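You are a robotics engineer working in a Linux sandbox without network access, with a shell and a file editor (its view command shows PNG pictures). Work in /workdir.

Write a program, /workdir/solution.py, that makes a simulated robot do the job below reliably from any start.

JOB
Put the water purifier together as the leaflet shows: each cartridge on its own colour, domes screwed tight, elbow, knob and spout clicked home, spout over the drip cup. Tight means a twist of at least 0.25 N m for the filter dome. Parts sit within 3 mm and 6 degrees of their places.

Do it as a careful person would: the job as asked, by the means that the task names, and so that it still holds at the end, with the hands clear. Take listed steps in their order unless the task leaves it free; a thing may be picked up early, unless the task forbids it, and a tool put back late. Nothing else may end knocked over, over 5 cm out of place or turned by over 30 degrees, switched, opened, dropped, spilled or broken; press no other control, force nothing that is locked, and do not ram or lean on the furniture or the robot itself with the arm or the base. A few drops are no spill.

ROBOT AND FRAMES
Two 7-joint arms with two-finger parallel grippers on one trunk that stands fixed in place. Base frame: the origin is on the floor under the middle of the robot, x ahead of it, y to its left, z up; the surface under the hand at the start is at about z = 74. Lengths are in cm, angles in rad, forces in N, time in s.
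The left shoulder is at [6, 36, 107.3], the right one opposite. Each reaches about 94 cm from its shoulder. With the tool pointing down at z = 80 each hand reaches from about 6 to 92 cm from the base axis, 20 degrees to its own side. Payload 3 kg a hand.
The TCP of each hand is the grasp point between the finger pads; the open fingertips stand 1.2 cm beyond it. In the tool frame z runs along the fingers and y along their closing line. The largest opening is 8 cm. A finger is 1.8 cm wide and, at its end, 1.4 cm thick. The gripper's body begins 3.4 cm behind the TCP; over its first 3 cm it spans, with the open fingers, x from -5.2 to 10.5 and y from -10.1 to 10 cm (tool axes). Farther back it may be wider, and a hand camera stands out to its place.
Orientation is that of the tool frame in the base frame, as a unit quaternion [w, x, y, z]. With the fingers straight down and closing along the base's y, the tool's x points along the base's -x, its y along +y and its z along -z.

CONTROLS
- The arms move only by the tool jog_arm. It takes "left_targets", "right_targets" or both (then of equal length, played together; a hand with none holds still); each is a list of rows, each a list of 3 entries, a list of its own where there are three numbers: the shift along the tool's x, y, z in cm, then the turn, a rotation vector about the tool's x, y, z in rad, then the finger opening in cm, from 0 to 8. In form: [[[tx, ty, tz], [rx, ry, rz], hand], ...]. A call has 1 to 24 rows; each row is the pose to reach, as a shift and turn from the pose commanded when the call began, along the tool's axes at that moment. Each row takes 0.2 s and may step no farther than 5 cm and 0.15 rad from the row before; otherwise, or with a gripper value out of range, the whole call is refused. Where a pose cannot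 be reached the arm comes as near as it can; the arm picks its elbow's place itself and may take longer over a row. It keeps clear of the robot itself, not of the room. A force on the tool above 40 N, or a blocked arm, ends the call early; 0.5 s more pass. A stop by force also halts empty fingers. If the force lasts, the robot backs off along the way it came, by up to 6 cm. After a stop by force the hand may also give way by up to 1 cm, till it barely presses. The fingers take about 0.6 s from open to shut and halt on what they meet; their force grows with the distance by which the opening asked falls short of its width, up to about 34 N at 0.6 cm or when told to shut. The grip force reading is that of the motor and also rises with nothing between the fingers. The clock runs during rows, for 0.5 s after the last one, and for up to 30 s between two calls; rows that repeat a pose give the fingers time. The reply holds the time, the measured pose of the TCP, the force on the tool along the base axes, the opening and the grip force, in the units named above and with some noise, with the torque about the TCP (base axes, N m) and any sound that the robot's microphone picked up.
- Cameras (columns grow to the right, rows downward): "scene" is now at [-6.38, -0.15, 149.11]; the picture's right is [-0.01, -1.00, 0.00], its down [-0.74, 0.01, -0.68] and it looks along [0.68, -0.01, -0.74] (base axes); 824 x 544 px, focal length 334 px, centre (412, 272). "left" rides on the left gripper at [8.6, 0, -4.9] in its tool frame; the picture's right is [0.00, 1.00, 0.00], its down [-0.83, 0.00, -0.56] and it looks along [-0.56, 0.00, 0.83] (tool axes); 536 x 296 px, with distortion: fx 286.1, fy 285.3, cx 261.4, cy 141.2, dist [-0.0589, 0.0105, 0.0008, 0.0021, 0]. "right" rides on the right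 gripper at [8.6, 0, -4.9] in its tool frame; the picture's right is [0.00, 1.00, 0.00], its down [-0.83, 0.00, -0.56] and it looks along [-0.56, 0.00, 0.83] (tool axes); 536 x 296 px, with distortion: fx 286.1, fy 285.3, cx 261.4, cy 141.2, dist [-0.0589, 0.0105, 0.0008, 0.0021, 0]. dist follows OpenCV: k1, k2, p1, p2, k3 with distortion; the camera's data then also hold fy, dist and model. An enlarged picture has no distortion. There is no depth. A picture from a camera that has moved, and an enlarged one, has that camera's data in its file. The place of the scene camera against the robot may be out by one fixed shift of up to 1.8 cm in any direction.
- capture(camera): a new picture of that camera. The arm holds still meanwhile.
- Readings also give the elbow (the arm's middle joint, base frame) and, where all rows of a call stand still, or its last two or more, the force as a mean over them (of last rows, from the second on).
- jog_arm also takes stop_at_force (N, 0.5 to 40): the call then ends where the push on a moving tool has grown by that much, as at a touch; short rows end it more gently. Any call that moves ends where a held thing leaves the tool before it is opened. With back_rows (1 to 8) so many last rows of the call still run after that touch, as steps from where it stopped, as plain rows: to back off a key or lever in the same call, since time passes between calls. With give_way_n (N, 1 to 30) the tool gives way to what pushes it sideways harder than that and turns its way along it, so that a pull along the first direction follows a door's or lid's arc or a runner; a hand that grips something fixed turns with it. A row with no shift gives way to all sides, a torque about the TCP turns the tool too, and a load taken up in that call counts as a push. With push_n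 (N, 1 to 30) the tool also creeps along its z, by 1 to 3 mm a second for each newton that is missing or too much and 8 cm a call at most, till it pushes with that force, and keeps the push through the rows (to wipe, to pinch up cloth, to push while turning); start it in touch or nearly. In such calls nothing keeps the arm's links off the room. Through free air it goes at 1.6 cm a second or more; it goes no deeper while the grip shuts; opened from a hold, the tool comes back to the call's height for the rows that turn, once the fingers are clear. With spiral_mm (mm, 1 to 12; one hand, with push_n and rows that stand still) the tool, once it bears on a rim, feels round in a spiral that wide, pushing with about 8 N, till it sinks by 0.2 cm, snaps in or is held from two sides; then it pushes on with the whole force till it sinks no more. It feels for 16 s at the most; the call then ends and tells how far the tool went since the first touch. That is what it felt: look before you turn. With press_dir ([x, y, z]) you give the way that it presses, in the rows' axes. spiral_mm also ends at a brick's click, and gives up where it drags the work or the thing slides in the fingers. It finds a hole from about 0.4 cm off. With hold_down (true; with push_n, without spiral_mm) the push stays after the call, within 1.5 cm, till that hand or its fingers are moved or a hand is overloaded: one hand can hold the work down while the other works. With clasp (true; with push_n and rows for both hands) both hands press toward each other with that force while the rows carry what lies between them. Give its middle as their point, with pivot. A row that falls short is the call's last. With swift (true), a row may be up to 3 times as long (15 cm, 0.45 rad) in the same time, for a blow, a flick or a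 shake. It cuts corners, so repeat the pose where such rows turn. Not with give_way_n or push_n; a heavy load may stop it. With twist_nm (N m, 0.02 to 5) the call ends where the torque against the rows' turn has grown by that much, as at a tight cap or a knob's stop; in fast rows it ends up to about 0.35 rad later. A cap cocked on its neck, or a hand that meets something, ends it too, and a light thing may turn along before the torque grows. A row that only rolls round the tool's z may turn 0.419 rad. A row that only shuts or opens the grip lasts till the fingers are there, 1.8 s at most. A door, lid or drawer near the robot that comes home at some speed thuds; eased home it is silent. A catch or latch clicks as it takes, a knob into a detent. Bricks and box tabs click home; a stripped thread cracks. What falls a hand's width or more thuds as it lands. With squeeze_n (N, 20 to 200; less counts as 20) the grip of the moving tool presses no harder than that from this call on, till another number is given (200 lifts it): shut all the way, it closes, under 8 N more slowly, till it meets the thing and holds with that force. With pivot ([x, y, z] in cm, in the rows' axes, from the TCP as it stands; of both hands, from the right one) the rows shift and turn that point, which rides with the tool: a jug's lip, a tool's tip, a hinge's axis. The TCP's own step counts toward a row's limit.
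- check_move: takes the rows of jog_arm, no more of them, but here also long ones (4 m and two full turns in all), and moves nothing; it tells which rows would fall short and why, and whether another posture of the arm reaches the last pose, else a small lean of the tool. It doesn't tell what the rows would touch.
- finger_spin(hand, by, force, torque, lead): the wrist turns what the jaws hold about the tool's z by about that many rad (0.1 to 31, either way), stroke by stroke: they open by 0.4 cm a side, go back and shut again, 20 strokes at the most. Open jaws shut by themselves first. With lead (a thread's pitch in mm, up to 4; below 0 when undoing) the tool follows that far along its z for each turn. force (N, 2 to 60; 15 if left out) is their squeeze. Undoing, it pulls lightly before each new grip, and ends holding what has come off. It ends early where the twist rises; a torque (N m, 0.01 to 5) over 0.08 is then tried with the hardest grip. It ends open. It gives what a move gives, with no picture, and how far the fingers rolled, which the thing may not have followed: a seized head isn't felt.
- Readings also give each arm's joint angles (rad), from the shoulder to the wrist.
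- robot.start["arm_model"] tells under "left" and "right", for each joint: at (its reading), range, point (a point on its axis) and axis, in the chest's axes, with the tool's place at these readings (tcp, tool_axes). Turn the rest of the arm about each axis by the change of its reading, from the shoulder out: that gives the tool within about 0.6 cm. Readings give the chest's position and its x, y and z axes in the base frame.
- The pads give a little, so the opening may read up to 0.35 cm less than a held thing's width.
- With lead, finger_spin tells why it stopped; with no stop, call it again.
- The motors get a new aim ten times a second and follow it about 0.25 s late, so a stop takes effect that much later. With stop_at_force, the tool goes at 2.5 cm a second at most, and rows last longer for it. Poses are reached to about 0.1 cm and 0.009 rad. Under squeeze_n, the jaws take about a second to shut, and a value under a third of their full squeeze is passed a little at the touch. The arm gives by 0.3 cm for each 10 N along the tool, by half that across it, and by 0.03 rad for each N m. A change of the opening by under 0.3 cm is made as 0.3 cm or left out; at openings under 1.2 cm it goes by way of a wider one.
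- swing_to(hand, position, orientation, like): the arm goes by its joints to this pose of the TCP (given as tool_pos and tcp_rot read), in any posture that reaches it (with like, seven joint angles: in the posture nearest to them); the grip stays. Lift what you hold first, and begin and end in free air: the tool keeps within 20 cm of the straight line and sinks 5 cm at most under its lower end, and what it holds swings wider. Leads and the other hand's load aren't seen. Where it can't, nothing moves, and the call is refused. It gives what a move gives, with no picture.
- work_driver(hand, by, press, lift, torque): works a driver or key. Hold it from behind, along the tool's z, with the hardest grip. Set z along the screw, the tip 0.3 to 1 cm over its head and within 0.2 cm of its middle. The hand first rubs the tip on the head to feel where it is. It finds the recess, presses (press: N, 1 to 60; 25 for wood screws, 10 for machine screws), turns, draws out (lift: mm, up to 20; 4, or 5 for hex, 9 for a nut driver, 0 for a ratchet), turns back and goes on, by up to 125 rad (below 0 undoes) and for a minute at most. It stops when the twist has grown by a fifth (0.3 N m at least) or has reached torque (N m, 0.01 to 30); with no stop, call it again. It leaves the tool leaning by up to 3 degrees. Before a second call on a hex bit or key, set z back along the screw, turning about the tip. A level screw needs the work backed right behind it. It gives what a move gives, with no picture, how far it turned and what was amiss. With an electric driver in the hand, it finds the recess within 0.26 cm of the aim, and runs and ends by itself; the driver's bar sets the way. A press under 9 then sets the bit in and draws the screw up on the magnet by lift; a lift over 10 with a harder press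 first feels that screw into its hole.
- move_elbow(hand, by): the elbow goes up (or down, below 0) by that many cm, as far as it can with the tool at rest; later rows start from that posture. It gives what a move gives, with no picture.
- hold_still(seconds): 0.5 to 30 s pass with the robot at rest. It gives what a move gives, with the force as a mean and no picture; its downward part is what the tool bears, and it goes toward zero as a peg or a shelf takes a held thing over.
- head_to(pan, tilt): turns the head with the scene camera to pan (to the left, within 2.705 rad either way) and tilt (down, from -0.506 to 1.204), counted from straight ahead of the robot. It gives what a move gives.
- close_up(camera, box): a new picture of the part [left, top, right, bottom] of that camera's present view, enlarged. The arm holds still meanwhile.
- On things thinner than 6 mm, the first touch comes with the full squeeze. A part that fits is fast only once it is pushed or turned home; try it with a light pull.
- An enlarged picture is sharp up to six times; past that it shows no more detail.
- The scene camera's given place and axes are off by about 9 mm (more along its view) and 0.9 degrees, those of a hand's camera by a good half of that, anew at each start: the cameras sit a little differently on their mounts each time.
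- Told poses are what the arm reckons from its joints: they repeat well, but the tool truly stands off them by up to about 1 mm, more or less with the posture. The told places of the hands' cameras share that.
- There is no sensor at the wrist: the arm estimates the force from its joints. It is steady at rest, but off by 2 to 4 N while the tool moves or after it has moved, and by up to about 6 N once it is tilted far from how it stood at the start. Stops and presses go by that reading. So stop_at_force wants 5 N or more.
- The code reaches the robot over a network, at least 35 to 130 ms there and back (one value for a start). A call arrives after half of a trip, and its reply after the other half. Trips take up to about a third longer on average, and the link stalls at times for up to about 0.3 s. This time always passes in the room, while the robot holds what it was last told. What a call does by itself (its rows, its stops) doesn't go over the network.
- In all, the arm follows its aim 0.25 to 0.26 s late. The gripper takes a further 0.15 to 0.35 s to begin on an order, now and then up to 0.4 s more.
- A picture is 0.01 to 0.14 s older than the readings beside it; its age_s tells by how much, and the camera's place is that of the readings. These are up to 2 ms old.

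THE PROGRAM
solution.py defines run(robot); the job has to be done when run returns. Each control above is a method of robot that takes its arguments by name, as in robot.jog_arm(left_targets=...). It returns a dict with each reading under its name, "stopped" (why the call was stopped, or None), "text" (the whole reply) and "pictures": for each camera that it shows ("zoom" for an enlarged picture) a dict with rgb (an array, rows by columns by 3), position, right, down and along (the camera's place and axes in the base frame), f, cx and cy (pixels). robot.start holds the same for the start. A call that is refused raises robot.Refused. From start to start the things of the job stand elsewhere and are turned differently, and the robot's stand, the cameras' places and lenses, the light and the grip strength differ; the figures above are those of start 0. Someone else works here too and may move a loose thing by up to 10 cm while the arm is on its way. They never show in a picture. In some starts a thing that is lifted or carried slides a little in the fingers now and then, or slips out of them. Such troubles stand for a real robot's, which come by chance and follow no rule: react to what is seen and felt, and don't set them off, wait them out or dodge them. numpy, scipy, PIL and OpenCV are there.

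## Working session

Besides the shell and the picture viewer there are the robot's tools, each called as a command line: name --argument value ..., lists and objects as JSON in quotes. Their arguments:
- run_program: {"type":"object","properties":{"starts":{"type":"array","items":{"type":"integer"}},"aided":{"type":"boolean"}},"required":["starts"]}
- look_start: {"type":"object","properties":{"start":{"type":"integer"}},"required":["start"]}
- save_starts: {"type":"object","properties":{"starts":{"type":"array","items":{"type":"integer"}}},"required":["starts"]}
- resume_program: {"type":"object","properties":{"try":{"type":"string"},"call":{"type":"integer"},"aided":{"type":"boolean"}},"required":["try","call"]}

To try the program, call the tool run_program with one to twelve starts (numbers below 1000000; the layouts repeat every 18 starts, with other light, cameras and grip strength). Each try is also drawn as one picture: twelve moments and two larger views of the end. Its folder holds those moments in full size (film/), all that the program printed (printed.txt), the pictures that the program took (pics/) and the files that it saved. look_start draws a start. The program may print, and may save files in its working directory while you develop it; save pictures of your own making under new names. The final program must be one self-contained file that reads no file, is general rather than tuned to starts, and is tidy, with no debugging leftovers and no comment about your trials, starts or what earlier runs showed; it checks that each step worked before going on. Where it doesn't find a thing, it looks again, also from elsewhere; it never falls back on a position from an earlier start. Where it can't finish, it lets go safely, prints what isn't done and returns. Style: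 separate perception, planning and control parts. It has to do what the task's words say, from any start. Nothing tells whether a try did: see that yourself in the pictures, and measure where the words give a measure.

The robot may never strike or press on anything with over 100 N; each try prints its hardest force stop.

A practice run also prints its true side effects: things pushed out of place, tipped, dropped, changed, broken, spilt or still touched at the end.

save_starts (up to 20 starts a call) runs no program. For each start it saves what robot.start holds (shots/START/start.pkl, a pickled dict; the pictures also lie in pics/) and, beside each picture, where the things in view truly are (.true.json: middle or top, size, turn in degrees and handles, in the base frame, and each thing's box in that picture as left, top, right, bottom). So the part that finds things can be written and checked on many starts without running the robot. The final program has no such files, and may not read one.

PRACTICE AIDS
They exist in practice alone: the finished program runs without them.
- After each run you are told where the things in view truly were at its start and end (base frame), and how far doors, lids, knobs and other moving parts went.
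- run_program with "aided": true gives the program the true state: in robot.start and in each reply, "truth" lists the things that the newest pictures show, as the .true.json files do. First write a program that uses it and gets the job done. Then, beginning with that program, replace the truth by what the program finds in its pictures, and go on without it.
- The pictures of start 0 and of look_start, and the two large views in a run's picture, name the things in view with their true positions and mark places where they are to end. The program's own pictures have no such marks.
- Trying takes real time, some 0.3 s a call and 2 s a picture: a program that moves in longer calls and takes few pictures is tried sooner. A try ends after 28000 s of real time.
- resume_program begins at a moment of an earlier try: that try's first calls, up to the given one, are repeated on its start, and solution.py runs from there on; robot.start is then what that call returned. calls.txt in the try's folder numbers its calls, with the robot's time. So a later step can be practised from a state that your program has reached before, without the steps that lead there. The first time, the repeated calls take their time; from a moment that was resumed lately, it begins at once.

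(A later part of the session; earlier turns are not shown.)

```bash
cd /workdir; cat src/h_plan.py
```

```text
# ======================================================================================
# Planning: grips, regrips, viewpoints and ways through the air
# ======================================================================================

FAR = 6.0                  # a gap beyond which nothing matters
HEADROOM = 3.5             # kept over the tallest part, and from the walls, between two jobs
STEEPEST = np.radians(68)  # how far a hand may lean
PARKED = np.array([0.0, -0.9, 0.0, 1.9, 0.0, 1.1, -0.8])
MAST = cylinder(8.0, 0, 165, pose((-10, 0, 0)))
FINGERS = 2 * len(FINGER_BALLS)

# A visit of a hand to a part: the part's pose, the tool's pose, and the posture there.
Visit = namedtuple("Visit", "hand grip part tool posture cost")
# A place for a part: its pose when it is let go, its pose after that, what it sits in, and how deep.
Berth = namedtuple("Berth", "release rest seat depth cost")
# What a hand holds, and that part's pose in the tool's frame.
Load = namedtuple("Load", "thing grip frame")


class Setback(Exception):
    """A step did not go as planned."""


def gaps(centres, radii, solids):
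    """How far each ball is from the nearest of the solids."""
    nearest = np.full(centres.shape[:-1], FAR + np.max(radii))
    if nearest.size:
        flat = centres.reshape(-1, 3)
        low, high = flat.min(0), flat.max(0)
        for solid in solids:
            extent = np.abs(solid.frame[:3, :3]) @ solid.half + solid.radius + FAR / 2 + np.max(radii)
            if np.all(solid.frame[:3, 3] + extent > low) and np.all(solid.frame[:3, 3] - extent < high):
                nearest = np.minimum(nearest, distances(solid, centres))
    return np.minimum(nearest - radii, FAR)


def raised(frames, heights):
    return pose(np.multiply.outer(heights, EZ)) @ frames


def backed(tools, lengths):
    return tools @ pose(np.multiply.outer(-np.asarray(lengths), EZ))


def effort(postures, others):
    return norm((postures - others) * JOINT_WEIGHTS)


def other_hand(hand):
    return HANDS[1 - HANDS.index(hand)]


def paced(frames, stride, twist=0.125):
    """Evenly spaced poses along a way, none farther from the one before than the stride and the twist."""
    errors = pose_errors(frames[1:], frames[:-1])
    marks = np.r_[0, np.cumsum(np.maximum(100 * norm(errors[:, :3]) / stride, norm(errors[:, 3:]) / twist) + 1e-6)]
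    places = np.interp(np.linspace(0, marks[-1], int(marks[-1]) + 2)[1:], marks, np.arange(len(frames)))
    legs = np.minimum(places.astype(int), len(frames) - 2)
    return np.array([blend(frames[leg], frames[leg + 1], [place - leg])[0] for leg, place in zip(legs, places)])


class Planner:
    """Chooses where the hands go. It reads the world and the robot's state, and moves nothing."""

    def __init__(self, world, state):
        self.world, self.state, self.arms = world, state, state.arms
        self.failed = []           # poses of the tool at which a visit went wrong

    # ---- Clearance ----

    def swept_balls(self, hand):
        """The balls round the open gripper and what it holds, in the tool's frame."""
        load, balls = self.state.loads[hand], gripper_balls(8.0)
        if load is None:
            return np.vstack([balls, gripper_balls(0.0)[:FINGERS]])
        hull = apply(load.frame, load.thing.kind.shape.hull)
        return np.vstack([gripper_balls(load.grip.width), np.column_stack([hull, np.zeros(len(hull))])])

    def held_things(self):
        return [load.thing for load in self.state.loads.values() if load]

    def robot_solids(self, hand, other_posture):
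        return [MAST] + self.arms[other_hand(hand)].body(other_posture, 8.0)

    def arm_gap(self, hand, postures, obstacles, other_posture=PARKED):
        """The arm's least gap to the obstacles and to the rest of the robot, less what it must keep."""
        arm = self.arms[hand]
        centres, radii = arm.ball_centres(postures), arm.balls[:, 3] + np.where(arm.links < 5, 2.5, 1.2)
        return np.min([gaps(centres[..., which, :], radii[which] + doubt, solids).min(-1) for which, doubt, solids in
                       ((arm.links > 0, self.world.doubt, obstacles + [self.world.table_top()]),
                        (arm.links > 0, 0.0, self.robot_solids(hand, other_posture)), (arm.links > 2, 0.0, arm.column))], 0)

    def air_gap(self, hand, postures):
        """How much room the arm, its hand and its load have to spare above the parts."""
        world, balls, other = self.world, self.swept_balls(hand), self.state.posture(other_hand(hand))
        room = world.tall_obstacles() + [world.slab(*self.held_things())]
        centres, radii = apply(self.arms[hand].tool(postures), balls[:, :3]), balls[:, 3] + 2.0
        return np.min([gaps(centres, radii + world.doubt, room).min(-1), self.arm_gap(hand, postures, room, other),
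                       gaps(centres, radii, self.robot_solids(hand, other) + self.arms[hand].column).min(-1)], 0)

    def aloft(self, tools, balls):
        """The tool's poses raised over the parts, and then drawn away from the walls."""
        lowest = (apply(tools, balls[..., :3])[..., 2] - balls[..., 3]).min(-1)
        above = raised(tools, np.maximum(self.world.ceiling(*self.held_things()) + HEADROOM - lowest, 0))
        wall_gap = gaps(apply(above, balls[..., :3]), balls[..., 3], self.world.tall_obstacles()).min(-1)
        away = np.multiply.outer(np.maximum(HEADROOM - wall_gap, 0), self.world.table[:3, :3] @ (-1, 1, 0))
        return above, pose(away) @ above

    def way_down(self, hand, visit):
        """The poses from the air down to a visit."""
        start = visit.tool if self.state.loads[hand] else backed(visit.tool, visit.grip.back)
        above, entry = self.aloft(start, self.swept_balls(hand))
        return np.array([entry, above, start, visit.tool])

    def can_follow(self, hand, way, posture, *without):
        postures, arrives = self.arms[hand].follow(paced(way, 4.0), posture)
        return bool(arrives and self.arms[hand].freedom(postures).min() > 0.05
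                    and self.arm_gap(hand, postures, self.world.obstacles(*without)).min() > -0.3)

    # ---- Visits ----

    def hand_costs(self, thing, parts, tools, grips):
        """What it costs that the open hand comes down to the tool's poses; endless where it would touch something."""
        kind, balls = thing.kind, gripper_balls(np.array([grip.opening for grip in grips]))
        starts = backed(tools, [grip.back for grip in grips])
        ways = np.concatenate([tools[None], raised(starts, np.array([[0.6], [2.0], [4.5], [8.0]]))])
        centres, radii = apply(ways, balls[..., :3]), balls[0, :, 3]
        gap = gaps(centres, radii, self.world.solids(thing) + self.world.clutter).min(0)
        wall_gap = gaps(centres[::4], radii, self.world.walls).min((0, 2)) - 0.3
        finger_gap, hand_gap = gap[:, :FINGERS].min(1) + kind.slack, np.minimum(gap[:, FINGERS:].min(1), wall_gap)
        own_gap = gaps(apply(inverse(parts) @ ways, balls[..., :3]), radii, kind.shape.solids).min((0, 2))
        costs = 1.5 * ramp(finger_gap, 0.8, 0.1) + 1.5 * ramp(hand_gap, 2.5, 0.5)
        return np.where((finger_gap > 0.1) & (hand_gap > 0.5) & ((own_gap > 0.1) | (kind is RING)), costs, np.inf)

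    def arm_costs(self, hand, thing, parts, tools, grips):
        """For each swivel and pose of the tool a posture and its cost, which is endless if it cannot be had."""
        arm, hull = self.arms[hand], thing.kind.shape.hull
        postures, arrives = arm.postures_for(tools)
        costs, good = np.full(arrives.shape, np.inf), np.nonzero(arrives & (arm.freedom(postures) > 0.08))
        if len(good[0]):
            tools, parts = tools[good[1]], parts[good[1]]
            lift = np.maximum(self.world.ceiling(thing) + HEADROOM - apply(parts, hull)[..., 2].min(1), 0)
            way, rises = arm.follow(raised(tools, np.outer([0, 0.33, 0.67, 1], lift)), postures[good])
            starts = backed(tools, np.array([grip.back for grip in grips])[good[1]])
            rises &= arm.solve(starts, postures[good], 5)[1]
            gap, freedom = self.arm_gap(hand, way[::3], self.world.obstacles(thing)).min(0), arm.freedom(way).min(0)
            jumpy = effort(way[1:], way[:-1]).max(0)
            cost = 0.35 * effort(way[0], EASY_POSTURE) + ramp(gap, 3, 0) + 1.5 * ramp(freedom, 0.4, 0.08) + 0.6 * jumpy
            costs[good] = np.where(rises & (gap > 0) & (freedom > 0.08) & (jumpy < 1.0), cost, np.inf)
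        return postures, costs

    def visits(self, thing, frames, grips, hands=HANDS, every=1):
        """For each pose of the part, the visits that can be made to it with the grips."""
        parts = frames[:, None] @ thing.kind.symmetries[::every]
        tools = parts[:, :, None] @ np.array([grip.frame for grip in grips])
        balls = gripper_balls(np.array([grip.opening for grip in grips]))
        floor_gap = (np.einsum("fsgk,gbk->fsgb", tools[..., 2, :3], balls[..., :3]) - balls[..., 3]
                     + tools[..., 2, 3:] - TABLE_Z)
        node, spun, which = np.nonzero((-tools[..., 2, 2] > np.cos(STEEPEST)) & (floor_gap[..., FINGERS:].min(-1) > 0.5)
                                       & (floor_gap.min(-1) + thing.kind.slack > 0.05))
        found = [[] for _ in frames]
        for start in range(0, len(node), 400):
            some = np.s_[start:start + 400]
            rows = [node[some], parts[node[some], spun[some]], tools[node[some], spun[some], which[some]], which[some]]
            costs = self.hand_costs(thing, rows[1], rows[2], [grips[index] for index in rows[3]])
            nodes, poses, places, indices, costs = (row[np.isfinite(costs)] for row in (*rows, costs))
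            costs = costs + 1.2 * (1 + places[:, 2, 2]) + 1.5 * np.abs(places[:, 2, 1])
            for failure in self.failed:
                costs += 2.0 * (norm(pose_errors(places, failure) * (30, 30, 30, 1, 1, 1)) < 0.7)
            for hand in hands if len(nodes) else ():
                postures, more = self.arm_costs(hand, thing, poses, places, [grips[index] for index in indices])
                for row in np.nonzero(np.isfinite(more.min(0)))[0]:
                    swivel, chosen = more[:, row].argmin(), grips[indices[row]]
                    found[nodes[row]].append(Visit(hand, chosen, poses[row], places[row], postures[swivel, row],
                                                   costs[row] + more[swivel, row] + chosen.cost))
        return found

    # ---- Where to put a part down on its way ----

    def free_spots(self, thing, count=4):
        """Roomy places on the table within easy reach, well apart from each other."""
        world, size = self.world, thing.kind.shape.size
        spots = world.table_points(2.0, 5 + size)
        room = np.min([distances(solid, spots + EZ) for solid in world.obstacles(thing)], 0)
        tall = np.min([distances(solid, spots + 7 * EZ) for solid in world.obstacles(thing)], 0)
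        reach = np.min([norm(spots[:, :2] - arm.shoulder[:2]) for arm in self.arms.values()], 0)
        worth = (np.minimum(room, size + 4) + 0.5 * np.minimum(tall, 14) - 0.2 * np.maximum(np.abs(reach - 55) - 10, 0)
                 - 0.04 * norm(spots - thing.centre) - 0.06 * norm(spots - world.the(BASE).centre))
        worth[room < min(size, 3.0) + 1.5] = -np.inf
        chosen = []
        while len(chosen) < count and np.isfinite(worth.max()):
            chosen.append(spots[worth.argmax()])
            worth[norm(spots - chosen[-1]) < 14] = -np.inf
        return chosen

    def berths(self, thing, every_rest):
        """Places where the part can wait for a new grip: upright ones, or in every way that it can rest."""
        kind, world, berths = thing.kind, self.world, []
        rests = [(rest, rest) for rest in kind.rests if every_rest != (rest[2, 2] > 0.999)] + kind.flops * every_rest
        for rank, spot in enumerate(self.free_spots(thing)):
            for release, rest in rests:
                for frame in pose(spot) @ kind.headings(rest, np.pi / 4):
                    hull = apply(frame @ rest, kind.shape.hull)
                    if gaps(hull, 0.0, world.obstacles(thing)).min() > 1.5:
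                        berths.append(Berth(frame @ release, frame @ rest, None, 0.0, 0.15 * rank + 0.5 * every_rest))
        for holder, hole in world.holes() if kind.plug and not every_rest else ():
            if gaps(hole[:3, 3] + EZ, 0.0, world.solids(thing, holder)) > 2.6:
                for frame in hole @ spin(np.arange(18) * np.pi / 9):
                    if gaps(apply(frame, kind.shape.hull), 0.0, world.obstacles(thing, holder)).min() > 0.6:
                        berths.append(Berth(frame, frame, holder, 1.2, 0.5))
        return berths

    def makeshifts(self, hand):
        """Places on the table for the load as it hangs in the hand, whether or not it can rest so."""
        load = self.state.loads[hand]
        frame = load.thing.kind.grounded(pose(axes=(self.state.tool(hand) @ load.frame)[:3, :3]))
        lift = max(-np.min(apply(frame @ inverse(load.frame), self.swept_balls(hand)[:, :3])[:, 2] - self.swept_balls(hand)[:, 3]) + 0.6, 0)
        return [Berth(raised(place, lift), place, None, 0.0, 0.0) for spot in self.free_spots(load.thing)
                for place in pose(spot) @ spin(np.arange(8) * np.pi / 4) @ frame]

    # ---- Transfers ----

    def cheapest(self, visits, grips):
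        """The least cost of the visits, for each hand and grip."""
        table, index = np.full((len(HANDS), len(grips)), np.inf), {id(grip): at for at, grip in enumerate(grips)}
        for visit in visits:
            cell = HANDS.index(visit.hand), index[id(visit.grip)]
            table[cell] = min(table[cell], visit.cost)
        return table

    def best_pair(self, picks, places):
        """The pick that goes best with one of the places."""
        def total(pick):
            fitting = [place for place in places if place.hand == pick.hand and place.grip is pick.grip]
            onward = min((place.cost + 0.3 * effort(place.posture, pick.posture) for place in fitting), default=np.inf)
            there = effort(pick.posture, self.state.posture(pick.hand))
            return pick.cost + onward + 0.25 * there + 0.5 * (pick.hand != self.state.busy_hand)
        return min(((total(pick), pick) for pick in picks), key=lambda pair: pair[0], default=(np.inf, None))

    def transfer(self, thing, goal, patience=2):
        """The next pick and berth on the cheapest way to the goal, with the cost of the whole way."""
        grips, extra = thing.kind.grips, 3.0
        picks = self.visits(thing, thing.pose[None], grips)[0]
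        ends = self.visits(thing, goal.release[None], [grip for grip in grips if grip.final])[0]
        (cost, pick), berth = self.best_pair(picks, ends), goal
        berths, places, takes = [], [], []
        for every_rest in (False, True)[:patience]:
            if cost < 9 + 6 * every_rest or not picks or not ends:
                break
            more = self.berths(thing, every_rest)
            if not more:
                continue
            arriving = self.visits(thing, np.array([each.release for each in more]), grips, every=2)
            berths, places = berths + more, places + arriving
            takes += [found if np.allclose(each.rest, each.release) else self.visits(thing, each.rest[None], grips, every=2)[0]
                      for each, found in zip(more, arriving)]
            put, take = (np.array([self.cheapest(found, grips) for found in each]) for each in (places, takes))
            put += np.array([each.cost + extra for each in berths])[:, None, None]
            onward = self.cheapest(ends, grips)
            for _ in range(3):
                to_go = (take + onward).min((1, 2))
                onward = np.minimum(onward, (put + to_go[:, None, None]).min(0))
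            totals = (self.cheapest(picks, grips) + put).min((1, 2)) + to_go
            for index in np.argsort(totals)[:6]:
                first, visit = self.best_pair(picks, places[index])
                total = first + berths[index].cost + extra + to_go[index]
                if total < cost:
                    cost, pick, berth = total, visit, berths[index]
        return cost, pick, berth

    def placing(self, hand, berths):
        """The best visit by which the hand can leave its load at one of the berths, and that berth."""
        load = self.state.loads[hand]
        found = self.visits(load.thing, np.array([berth.release for berth in berths]),
                            [load.grip._replace(frame=inverse(load.frame))], [hand])
        choices = [(visit.cost + berth.cost + 0.3 * effort(visit.posture, self.state.posture(hand)), visit, berth)
                   for berth, visits in zip(berths, found) for visit in visits]
        return min(choices, key=lambda choice: choice[0], default=(0, None, None))[1:]

    # ---- Viewpoints ----

    def viewpoint(self, hand, points, distance, earlier=(), then=None, seen_thing=None, apart=0.6):
        """A posture from which the hand's camera sees the points, from another side than the earlier views."""
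        arm, world, target, now = self.arms[hand], self.world, points.mean(0), self.state.posture(hand)
        turns = (spin(np.arange(12) * np.pi / 6)[:, None] @ spin(np.radians([0, -20, 20, 40]), EY) @ DOWN).reshape(-1, 4, 4)
        turns = np.concatenate([turns, pose(axes=arm.tool(np.array([now, now if then is None else then]))[:, :3, :3])])
        offsets = [(0, 0, 1), (-0.45, 0, 1), (0.45, 0, 1), (0, -0.25, 1)][:4 if norm(points - target).max() < 8 else 1]
        rays = ((turns @ CAMERA_MOUNT)[:, None, :3, :3] @ unit(offsets)[..., None]).reshape(-1, 3)
        turns, balls = np.repeat(turns, len(offsets), 0), self.swept_balls(hand)
        tools = pose(target - apply(turns, CAMERA_MOUNT[:3, 3])) @ turns
        lowest = (apply(tools, balls[:, :3])[..., 2] - balls[:, 3]).min(1)
        far = np.maximum(distance, (world.ceiling() + HEADROOM + world.doubt - lowest) / np.maximum(-rays[:, 2], 0.3))
        tools, eyes = pose(-far[:, None] * rays) @ tools, target - far[:, None] * rays
        lines = points + np.linspace(0.04, 0.7, 16)[:, None, None, None] * (eyes[:, None] - points)
        hidden = (gaps(lines, 0.0, world.obstacles(seen_thing)).min(0) < -0.1).mean(1)
        costs = 4 * hidden + 0.06 * (far - distance) + 2 * np.abs(-rays[:, 2] - 0.86) + 5 * (-rays[:, 2] < 0.55)
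        for view in earlier:
            costs += 6 * ramp(angle_between(rays, target - view.eye), apart, 0)
        postures, arrives = (np.concatenate([first[None], rest]) for first, rest in
                             zip(arm.solve(tools, np.tile(now, (len(tools), 1))), arm.postures_for(tools)))
        costs = costs + 0.5 * effort(postures, now) + 0.2 * effort(postures, EASY_POSTURE)
        costs += 0.08 * max(norm(target[:2] - arm.shoulder[:2]) - 65, 0)
        if then is not None:
            costs += 0.4 * effort(postures, then)
        costs[~arrives | (arm.freedom(postures) < 0.15)] = np.inf
        order = np.argsort(costs.ravel())[:np.isfinite(costs).sum()]
        candidates = postures.reshape(-1, 7)[order]
        clear = self.air_gap(hand, candidates) > 0.5 if len(order) else np.zeros(0, bool)
        return (costs.ravel()[order][clear][0], candidates[clear][0]) if clear.any() else (np.inf, None)

    # ---- Ways through the air ----

    def route(self, hand, goal):
        """Close-set postures that lead to the goal above the parts and clear of the walls."""
        arm, start = self.arms[hand], self.state.posture(hand)
        ends, middle = np.array([start, goal]), np.array([52, arm.shoulder[1] * 0.4, 0])
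        need, best = min(0.0, self.air_gap(hand, ends).min() - 0.2), (-np.inf, None)
        tools, detours = arm.tool(ends), [[]]
        for up, inward in ((5, 0.1), (10, 0.3), (18, 0.6), (28, 1.0)):
            shifts = (middle - tools[:, :3, 3]) * (inward, inward, 0) + up * EZ
            eased = arm.follow(pose(np.multiply.outer([0.33, 0.67, 1], shifts)) @ tools, ends)[0][-1]
            detours += [[eased.mean(0)], list(eased)]
        detours += [[eased[0], via, eased[1]] for via in (EASY_POSTURE - (0, 0.4, 0, 0, 0, 0, 0), PARKED)] + [[PARKED]]
        for detour in detours:
            corners = [start, *detour, goal]
            postures = np.vstack([start] + [np.linspace(a, b, int(np.abs(b - a).max() / 0.06) + 2)[1:]
                                            for a, b in zip(corners, corners[1:])])
            gap = self.air_gap(hand, postures).min()
            if gap >= need:
                return postures
            best = max(best, (gap, postures), key=lambda pair: pair[0])
        if best[0] < need - 1.0:
            raise Setback("no clear way through the air")
        return best[1]

    def glide(self, hand, route):
        """Poses that lead the tool along the route, straight if possible; None if the arm would not follow well."""
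        arm = self.arms[hand]
        curved, need = arm.tool(route), min(0.0, self.air_gap(hand, route).min() - 0.2)
        straight = pose(np.linspace(curved[0, :3, 3], curved[-1, :3, 3], len(route)), curved[:, :3, :3])
        for way in (straight, curved):
            tools = paced(way, 4.0)
            postures, arrives = arm.follow(tools, route[0])
            steps = np.abs(np.diff(np.vstack([route[0], postures]), axis=0)).max()
            if (arrives and steps < 0.3 and arm.freedom(postures).min() > min(0.05, arm.freedom(route[0]))
                    and np.abs(postures[-1] - route[-1]).max() < 0.9 and self.air_gap(hand, postures).min() >= need):
                return tools
        return None
```

```bash
cd /workdir; cat src/i_rig.py src/j_sight.py
```

```text
# ======================================================================================
# Control: the robot's moves, grips and pictures
# ======================================================================================

# Lengths of a row in cm.
BRISK, CAREFUL, CREEPING = 4.0, 1.3, 0.1
TOUCH = 8.0                # N at which a guarded move ends
GIVE = 0.05                # cm by which the arm may give for each N
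PICTURE_SIZES = {"scene": np.array([824, 544]), "left": np.array([536, 296]), "right": np.array([536, 296])}


class Rig:
    """The robot, with what it last reported."""

    def __init__(self, robot):
        self.robot, self.readings = robot, robot.start
        chest = pose(self.readings["chest position"], np.transpose(self.readings["chest axes"]))
        self.arms = {hand: Arm(self.readings["arm_model"][hand], chest, inward) for hand, inward in zip(HANDS, (-EY, EY))}
        self.cameras = {"scene": Camera(1.2, 0.02), "left": Camera(), "right": Camera()}
        self.openings, self.loads = dict.fromkeys(HANDS, 8.0), dict.fromkeys(HANDS)
        self.aims = {hand: self.tool(hand) for hand in HANDS}      # the poses commanded, as far as they are known
        self.busy_hand, self.heard = None, ""

    # ---- Readings ----

    def posture(self, hand):
        return np.array(self.readings[f"{hand}_joint angles"], float)

    def tool(self, hand):
        return pose(self.readings[f"{hand}_tool_pos"],
                    Rotation.from_quat(np.roll(self.readings[f"{hand}_tcp_rot"], -1)).as_matrix())

    def width(self, hand):
        return self.readings[f"{hand}_width"]

    def holds(self, hand, grip):
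        """Whether the fingers stand as far apart as they do on the part."""
        return max(grip.width - 0.75, 0.15) < self.width(hand) < grip.width + 0.5

    # ---- Moves ----

    def call(self, name, **arguments):
        """Calls a control; tells whether it ran to its end."""
        self.readings = getattr(self.robot, name)(**arguments)
        self.heard += self.readings["text"]
        if "hand" in arguments:
            self.aims[arguments["hand"]] = self.tool(arguments["hand"])
        log_call(name, arguments, self.readings)  # DEV
        return not self.readings["stopped"]

    def jog(self, hand, tools, **options):
        """Leads the tool through the poses, a row each; tells whether it got to the last."""
        for start in range(0, len(tools), 22):
            some = tools[start:start + 22]
            rows = [[step[:3, 3].tolist(), turn_vector(step[:3, :3]).tolist(), float(self.openings[hand])]
                    for step in inverse(self.aims[hand]) @ some]
            try:
                arrived = self.call("jog_arm", **{f"{hand}_targets": rows}, **options)
            except self.robot.Refused as refusal:
                raise Setback(f"a move was refused: {refusal}") from None
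            near, pressing = self.miss(hand, some[-1]) < 0.2, "stop_at_force" in options
            self.aims[hand] = blend(some[-1], self.tool(hand), [0.4 * near if arrived and (near or pressing) else 1])[0]
            if not arrived:
                return False
        return True

    def lead(self, hand, way, stride, **options):
        """Leads the tool on straight lines through the poses of a way; tells whether nothing stopped it."""
        return self.jog(hand, paced(np.array([self.aims[hand], *way]), stride, min(0.125, 0.04 + stride / 25)), **options)

    def miss(self, hand, tool):
        errors = pose_errors(tool, self.tool(hand))
        return max(100 * norm(errors[:3]), 10 * norm(errors[3:]))

    def move(self, hand, way, stride):
        """Leads the tool along a way on which it should meet nothing."""
        if not self.lead(hand, way, stride) or self.miss(hand, way[-1]) > 0.8:
            raise Setback(f"the {hand} hand did not get where it should ({self.readings['stopped']})")
        self.check_load(hand)

    def trim(self, hand, tool):
        """Brings the tool exactly to a pose nearby."""
        for near in (0.06, 0.1):
            if self.miss(hand, tool) > near:
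                self.move(hand, [tool], 0.6)

    def height_over(self, hand, tool):
        return self.tool(hand)[2, 3] - tool[2, 3]

    def feel(self, hand, tool, force=TOUCH, stride=0.2):
        """Lowers the tool to a pose unless it meets so much force; returns how high above that pose it ends."""
        self.lead(hand, [tool], stride, stop_at_force=force)
        return self.height_over(hand, tool)

    def press(self, hand, tool, force):
        """Pushes down toward a pose with that force, and eases off again."""
        self.feel(hand, raised(tool, -force * GIVE), force, CREEPING)
        slack = self.height_over(hand, self.aims[hand])
        if slack > 0.1:
            self.lead(hand, [raised(self.aims[hand], slack)], 0.4)

    def swing(self, hand, route):
        """Goes along the postures by the joints, in legs short enough to keep to them."""
        longest, last = 4 if self.loads[hand] else 9, 0
        leg = longest
        while last < len(route) - 1:
            ahead = min(last + leg, len(route) - 1)
            tool = self.arms[hand].tool(route[ahead])
            try:
                arrived = self.call("swing_to", hand=hand, position=tool[:3, 3].tolist(), like=route[ahead].tolist(),
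                                    orientation=np.roll(Rotation.from_matrix(tool[:3, :3]).as_quat(), 1).tolist())
            except self.robot.Refused as refusal:
                if leg == 1:
                    raise Setback(f"a swing was refused: {refusal}") from None
                leg //= 2
                continue
            if not arrived:
                raise Setback(f"a swing was stopped: {self.readings['stopped']}")
            self.check_load(hand)
            last, leg = ahead, longest

    def travel(self, planner, hand, goal, will_do=None):
        """Takes the hand through the air to a posture, or to another with the same pose of the tool that will do."""
        if hand != self.busy_hand:
            resting, self.busy_hand = self.busy_hand, hand
            if resting:
                self.fly(planner, resting, PARKED)
        self.fly(planner, hand, goal, will_do)

    def fly(self, planner, hand, goal, will_do=None):
        if np.abs(self.posture(hand) - goal).max() < 0.02:
            return
        tools = planner.glide(hand, planner.route(hand, goal))
        if tools is not None:
            if not self.jog(hand, tools):
                raise Setback(f"the {hand} hand was stopped on its way: {self.readings['stopped']}")
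            self.check_load(hand)
            there = self.miss(hand, tools[-1]) < 1.0
            if there and (will_do(self.posture(hand)) if will_do else np.abs(self.posture(hand) - goal).max() < 0.45):
                return
        self.swing(hand, planner.route(hand, goal))

    def park(self, planner):
        for hand in HANDS:
            self.fly(planner, hand, PARKED)
        self.busy_hand = None

    # ---- Fingers ----

    def set_fingers(self, hand, opening, **options):
        self.openings[hand] = opening
        self.jog(hand, np.array([self.aims[hand]] * 2), **options)

    def check_load(self, hand):
        load = self.loads[hand]
        if load and not self.holds(hand, load.grip):
            raise Setback(f"the {load.thing.kind.name} slipped out of the fingers")

    # ---- Pictures ----

    def body_in_view_of(self, camera):
        return [solid for hand in HANDS for solid in (finger_solids(self.tool(hand), self.width(hand)) if hand == camera
                                                      else self.arms[hand].body(self.posture(hand), self.width(hand)))]

    def enlarged(self, camera, middle, size):
        """A picture of a part of the camera's view, kept inside its frame."""
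        whole = PICTURE_SIZES[camera]
        size = whole * np.clip(np.max(size / whole), 1 / 6, 1)
        corner = np.clip(middle - size / 2, 0, whole - size)
        return self.robot.close_up(camera=camera, box=[int(edge) for edge in (*corner, *(corner + size))])["pictures"]["zoom"]

    def hand_view(self, hand, points=None, border=1.5):
        """What the hand's camera shows of the points and a border round them, or of everything."""
        middle, size = PICTURE_SIZES[hand] / 2, PICTURE_SIZES[hand]
        if points is not None:
            lens = self.robot.start["pictures"][hand]
            local = apply(inverse(self.tool(hand) @ CAMERA_MOUNT), points)
            scales = lens["f"] / np.maximum(local[:, 2:], 3.0)
            pixels = np.clip(local[:, :2] * scales + (lens["cx"], lens["cy"]), 0, size)
            low, high = (pixels - border * scales).min(0), (pixels + border * scales).max(0)
            middle, size = (low + high) / 2, high - low
        picture = self.enlarged(hand, middle, size)
        log_picture(picture, hand, self)  # DEV
        return View(picture, self.cameras[hand], self.body_in_view_of(hand))

    def scene_view(self):
        return View(self.robot.capture(camera="scene")["pictures"]["scene"], self.cameras["scene"],
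                    self.body_in_view_of("scene"))

    def mosaic(self, points):
        """The scene camera's view of the points, joined from enlarged pictures."""
        whole = self.robot.capture(camera="scene")["pictures"]["scene"]
        pixels = np.clip(View(whole, self.cameras["scene"]).project(points)[0], 0, PICTURE_SIZES["scene"])
        low, high, size = pixels.min(0), pixels.max(0), PICTURE_SIZES["scene"] / 4
        columns, rows = (np.linspace(low[i] + size[i] / 2, high[i] - size[i] / 2,
                                     max(int(np.ceil((high[i] - low[i] - 10) / (size[i] - 10))), 1)) for i in (0, 1))
        tiles = [self.enlarged("scene", np.array([column, row]), size) for row in rows for column in columns]
        picture = stitched(whole, tiles)
        log_picture(picture, "scene", self)  # DEV
        return View(picture, self.cameras["scene"], self.body_in_view_of("scene"))
# ======================================================================================
# Perception: choosing where to look, and keeping the world up to date
# ======================================================================================

BASE_MARKS = np.array([frame[:3, 3] for frame in (*NECKS, ELBOW_SOCKET, SPOUT_SOCKET, KNOB_STEM, CUP_RIM)])
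WORK_AREA = np.array([(x, y, z) for x in (-58, 45) for y in (-36, 32) for z in (0, 8)])      # round the base
ON_THE_TABLE = np.array([1, 1, 0.01, 3e-4, 3e-4, 0.1])       # how the base's pose may be off, for each cm of shift


class Sight:
    """Finds things with all three cameras."""

    def __init__(self, rig, world, planner):
        self.rig, self.world, self.planner = rig, world, planner

    # ---- Views ----

    def go_and_look(self, points, distance, hands=HANDS, earlier=(), then=None, thing=None, apart=0.6):
        """Takes a hand to where it sees the points well; returns that hand."""
        choices = []
        for hand in sorted(hands, key=lambda hand: hand != self.rig.busy_hand):
            if not choices or choices[0][0] > 2.5:
                marks = points[spread_over(9, len(points))]
                cost, posture = self.planner.viewpoint(hand, marks, distance, earlier, then, thing, apart)
                choices.append((cost + 1.5 * (hand != self.rig.busy_hand), hand, posture))
        _, hand, posture = min(choices, key=lambda choice: choice[0])
        if posture is None:
            raise Setback("no place to look from")
        self.rig.travel(self.planner, hand, posture)
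        return hand

    def focus(self, views, *things):
        """Lets everything else hide what lies behind it in the views."""
        return [view.cover(self.world.obstacles(*things, *self.planner.held_things())) for view in views]

    # ---- The base and the cameras ----

    def find_fixtures(self):
        """Finds the base, the leaflet and the table in a wide view."""
        world, view = self.world, self.rig.scene_view()
        if view.table_tone is None:
            view.learn_table_tone(flat_grid((40, -35), (85, 35), 1, TABLE_Z).reshape(-1, 3))
        world.things = [thing for thing in world.things if thing.kind is not LEAFLET]
        if not (world.the(BASE) or find_fixture(world, BASE, view)):
            raise Setback("the purifier's base is not in sight")
        find_fixture(world, LEAFLET, view)
        find_table(world, view)
        return view

    def calibrate(self, hand):
        """Looks at the base from several sides, which tells both its pose and how the hand's camera sits."""
        world, camera = self.world, self.rig.cameras[hand]
        base, doubt, views, close_ups, seen = world.the(BASE), max(1.5 * world.doubt, 0.5), [], [], []
        spread = ON_THE_TABLE * (3.0 if world.doubt else 0.04)
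        for distance in (30, 22, 22, 24, 26, 28):
            view = self.rig.hand_view(self.go_and_look(apply(base.pose, BASE_MARKS), distance, [hand], views, apart=1.0))
            if view.table_tone is None:
                view.cover(claimed=world.solids()).learn_table_tone(world.table_points(0.7, 3))
            views += self.focus([view], base)
            match = best_fit(BASE.shape, self.guesses_round(base, doubt), [view], (0.3, 0.3, 0.3, 0.008, 0.008, 0.015), 3)
            log_match("calibrate", BASE, match, [view])  # DEV
            if match.score < LIKELY:
                continue
            marks = apply(match.pose, BASE_MARKS)
            marks = marks[view.shows(marks)]
            for mark in marks[np.argsort(view.project(marks)[0][:, 0])][np.unique([0, len(marks) // 2, len(marks) - 1])]:
                close_ups += self.focus([self.rig.hand_view(hand, mark[None], 4.5)], base)
                near = refine(BASE.shape, match.pose, close_ups[-1:], (0.1, 0.1, 0.1, 0.002, 0.002, 0.004), reaches=(0.12, 0.08))
                seen.append(sightings(BASE.shape, near, close_ups[-1], 0.06))
            prior = pose((*base.pose[:2, 3], TABLE_Z), turn(turn_vector(base.pose[:3, :3])[2] * EZ))
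            base.pose, doubt = adjust(BASE.shape, base.pose, seen, prior, spread, 1.0, camera), 1.0
            if len(close_ups) >= 11:
                base.pose = refine(BASE.shape, base.pose, close_ups, spread, prior, (0.12, 0.08, 0.06), camera)
                log_match("calibrated", BASE, judged(BASE.shape, base.pose, close_ups), close_ups)  # DEV
                say("mount", offset_of(camera.mount_error, np.eye(4), np.zeros(3)).round(3), "rms", [round(float(np.median(np.abs(misses(base.pose, s)))), 3) for s in seen])  # DEV
                world.doubt = 0.0
                return
        raise Setback(f"the {hand} camera does not show the base well")

    def guesses_round(self, thing, reach):
        """The thing's pose, shifted and turned on its support by up to about that much."""
        shifts = flat_grid((-reach, -reach), (reach, reach), 0.4).reshape(-1, 3)
        turns = np.outer(np.linspace(-1, 1, 2 * int(reach) + 1) * 0.025 * int(reach), EZ)
        return nudged(thing.pose, np.array([(*shift, *twist) for shift in shifts for twist in turns]), thing.centre)

    def calibrate_scene(self, view):
        """Puts the scene camera right by the base, whose pose is known."""
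        base = self.world.the(BASE)
        match = best_fit(BASE.shape, self.guesses_round(base, 6.0), [view], (0.4, 0.4, 0.5, 0.01, 0.01, 0.02), 2)
        adjust(BASE.shape, base.pose, [sightings(BASE.shape, match.pose, view, 0.1)], base.pose, np.zeros(6), 3, view.camera)
        refine(BASE.shape, base.pose, [view], np.zeros(6), camera=view.camera)
        log_match("scene", BASE, judged(BASE.shape, base.pose, [view]), [view])  # DEV

    def survey(self):
        """The first look round: fixtures, cameras and parts."""
        world = self.world
        self.find_fixtures()
        self.rig.park(self.planner)
        world.things = []
        self.find_fixtures()
        mosaic = self.rig.mosaic(apply(world.the(BASE).pose, WORK_AREA))
        wide = self.rig.scene_view()
        for hand in sorted(HANDS, key=lambda hand: norm(self.rig.arms[hand].shoulder - world.the(BASE).centre)):
            self.calibrate(hand)
        self.calibrate_scene(mosaic)
        world.things = [world.the(BASE)]
        find_fixture(world, LEAFLET, wide)
        find_table(world, wide)
        for kind in (BOARD, BLOCK):
            find_fixture(world, kind, mosaic)
        self.read_paint(mosaic)
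        find_parts(world, mosaic)
        fit_wall(world, mosaic)
        self.complete(mosaic)
        world.clutter = clutter_in(world, wide)

    def read_paint(self, view):
        """Reads which colour is painted round each neck."""
        base, tones = self.world.the(BASE), []
        circle = apply(spin(np.linspace(0, 2 * np.pi, 60)), np.array([np.mean(PAINT_RADII), 0, DECK - NECKS[0][2, 3]]))
        for neck in NECKS:
            values, seen = view.cover(base.solids).tones_at(apply(base.pose @ neck, circle))
            tones.append(np.median(values[seen] if seen.any() else values, 0))
        brightness, warmth, _ = np.transpose(tones)
        orange = int(warmth.argmax())
        black, white = sorted(set(range(3)) - {orange}, key=lambda index: brightness[index])
        self.world.paint = {black: "black", white: "white", orange: "orange"}

    # ---- Parts ----

    def complete(self, view, fallen=False):
        """Checks the doubtful parts from close by, and looks from above for those that the view did not show."""
        world = self.world
        spots = world.table_points(3.0, 1.0)
        spots = spots[(np.abs(apply(inverse(world.the(BASE).pose), spots) - WORK_AREA.mean(0)) < np.ptp(WORK_AREA, axis=0))
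                      .all(1) & (norm(spots - world.the(BASE).centre) < 62)]
        unseen = np.where(view.cover(world.obstacles()).shows(spots + EZ / 2), 0.1, 1.0)
        unseen *= np.where(np.min([distances(solid, spots + 0.2 * EZ) for solid in world.solids()], 0) > 0, 1, 0.1)
        unseen *= ramp(norm(spots - world.the(BASE).centre), 75, 35)
        for _ in range(16):
            for part in world.parts:
                if part.score < SURE and not self.inspect(part):
                    world.discard(part)
            find_parts(world, view, fallen)
            if any(part.score < SURE for part in world.parts):
                continue
            if not world.missing():
                return
            near = norm(spots[:, None] - spots) < 13
            patch = near[(near @ unseen).argmax()]
            try:
                view = self.rig.hand_view(self.go_and_look(spots[patch], 32), spots[patch], 4)
            except Setback:
                unseen[patch] *= 0.1
                continue
            unseen[view.cover(world.obstacles()).shows(spots + EZ / 2)] *= 0.05
            unseen[patch] *= 0.5
            find_parts(world, view, fallen)

    def review(self):
        """After a mishap: checks from afar where everything is, and finds again what has moved."""
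        world = self.world
        self.rig.park(self.planner)
        mosaic = self.rig.mosaic(apply(world.the(BASE).pose, WORK_AREA))
        for thing in world.things:
            match = self.match_in([mosaic], thing)
            if thing.kind in KIT and self.contradicts(match, thing):
                thing.score = 0.0
        world.mirages = []
        self.complete(mosaic, fallen=True)

    def inspect(self, thing, hand=None, then=None):
        """Measures a part's pose in two close views; tells whether it was there."""
        hull, views = apply(thing.pose, thing.kind.shape.hull), []
        for _ in range(2):
            try:
                hand = self.go_and_look(hull, 14 + 1.5 * thing.kind.shape.size, [hand] if hand else HANDS, views, then, thing)
            except Setback:
                if not views:
                    raise
                break
            views += self.focus([self.rig.hand_view(hand, hull, 2.5)], thing)
        match = local_fit(self.world, thing, views)
        log_match("inspect", thing.kind, match, views)  # DEV
        if match.score < LIKELY or snugness(thing.kind.shape, match.pose, views) < SNUG:
            return False
        thing.pose, thing.score = match.pose, 1.0
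        return True

    def match_in(self, views, thing, spread=0.15):
        """How a thing's pose fits the views, once it has been put right a little."""
        shape, sway = thing.kind.shape, spread / thing.kind.shape.size
        match = judged(shape, refine(shape, thing.pose, self.focus(views, thing), np.repeat([spread, sway], 3)), views)
        log_match("glance", thing.kind, match, views, thing.pose)  # DEV
        return match

    def contradicts(self, match, thing):
        shift = norm(apply(match.pose, thing.kind.shape.centre) - thing.centre)
        return match.share > 0.3 and (match.score < 0.7 * LIKELY or shift > 0.4)

    def glance(self, hand, thing):
        return self.match_in([self.rig.hand_view(hand, apply(thing.pose, thing.kind.shape.hull))], thing)

    def confirm(self, hand, thing):
        """Makes sure that a part is still where it was measured."""
        if self.contradicts(self.glance(hand, thing), thing):
            thing.score = 0.0
            raise Setback(f"the {thing.kind.name} has moved")

    def measure_load(self, hand):
        """Measures how the part sits in the fingers."""
        load, tool = self.rig.loads[hand], self.rig.tool(hand)
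        shape = load.thing.kind.shape
        view = self.rig.hand_view(hand, apply(tool @ load.frame, shape.hull))
        view.told = inverse(tool) @ view.told
        match = held_fit(shape, load.frame, view)
        log_match("in hand", load.thing.kind, match, [view], load.frame)  # DEV
        if match.score > 0.6 * LIKELY:
            self.rig.loads[hand] = load._replace(frame=match.pose)

    def measure_seat(self, hand, seat, around):
        """Measures a seat's pose round a point, as the hand sees it past its load."""
        shape, load = seat.kind.shape, self.rig.loads[hand]
        view = self.rig.hand_view(hand, around + flat_grid((-3, -3), (3, 3), 3).reshape(-1, 3), border=3)
        view.cover(self.world.obstacles(seat, load.thing), self.load_solids(hand))
        frame = refine(shape, seat.pose, [view], (0.1, 0.1, 0.002, 0, 0, 0.002))
        log_match("seat", seat.kind, judged(shape, frame, [view]), [view], seat.pose)  # DEV
        if snugness(shape, frame, [view]) > 0.6:
            self.world.move(seat, frame)

    def load_solids(self, hand):
        load = self.rig.loads[hand]
        return carried(self.rig.tool(hand) @ load.frame, load.thing.kind.shape.solids) if load else []

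    def watch(self, hand):
        """Takes a wide look, and comes to doubt the loose parts that it should show and does not."""
        view, held = self.rig.hand_view(hand), self.planner.held_things()
        for part in self.world.parts:
            if not part.home and part not in held and norm(part.centre - view.eye) < 50:
                view.cover(self.world.obstacles(part, *held), self.load_solids(hand))
                match = judged(part.kind.shape, part.pose, [view], 0.25)
                if match.share > 0.6: say('watch', DEVLOG['n'], part.kind.name, '%.2f' % match.score)  # DEV
                if match.share > 0.6 and match.score < 0.4 * LIKELY:
                    part.score = 0.0
```

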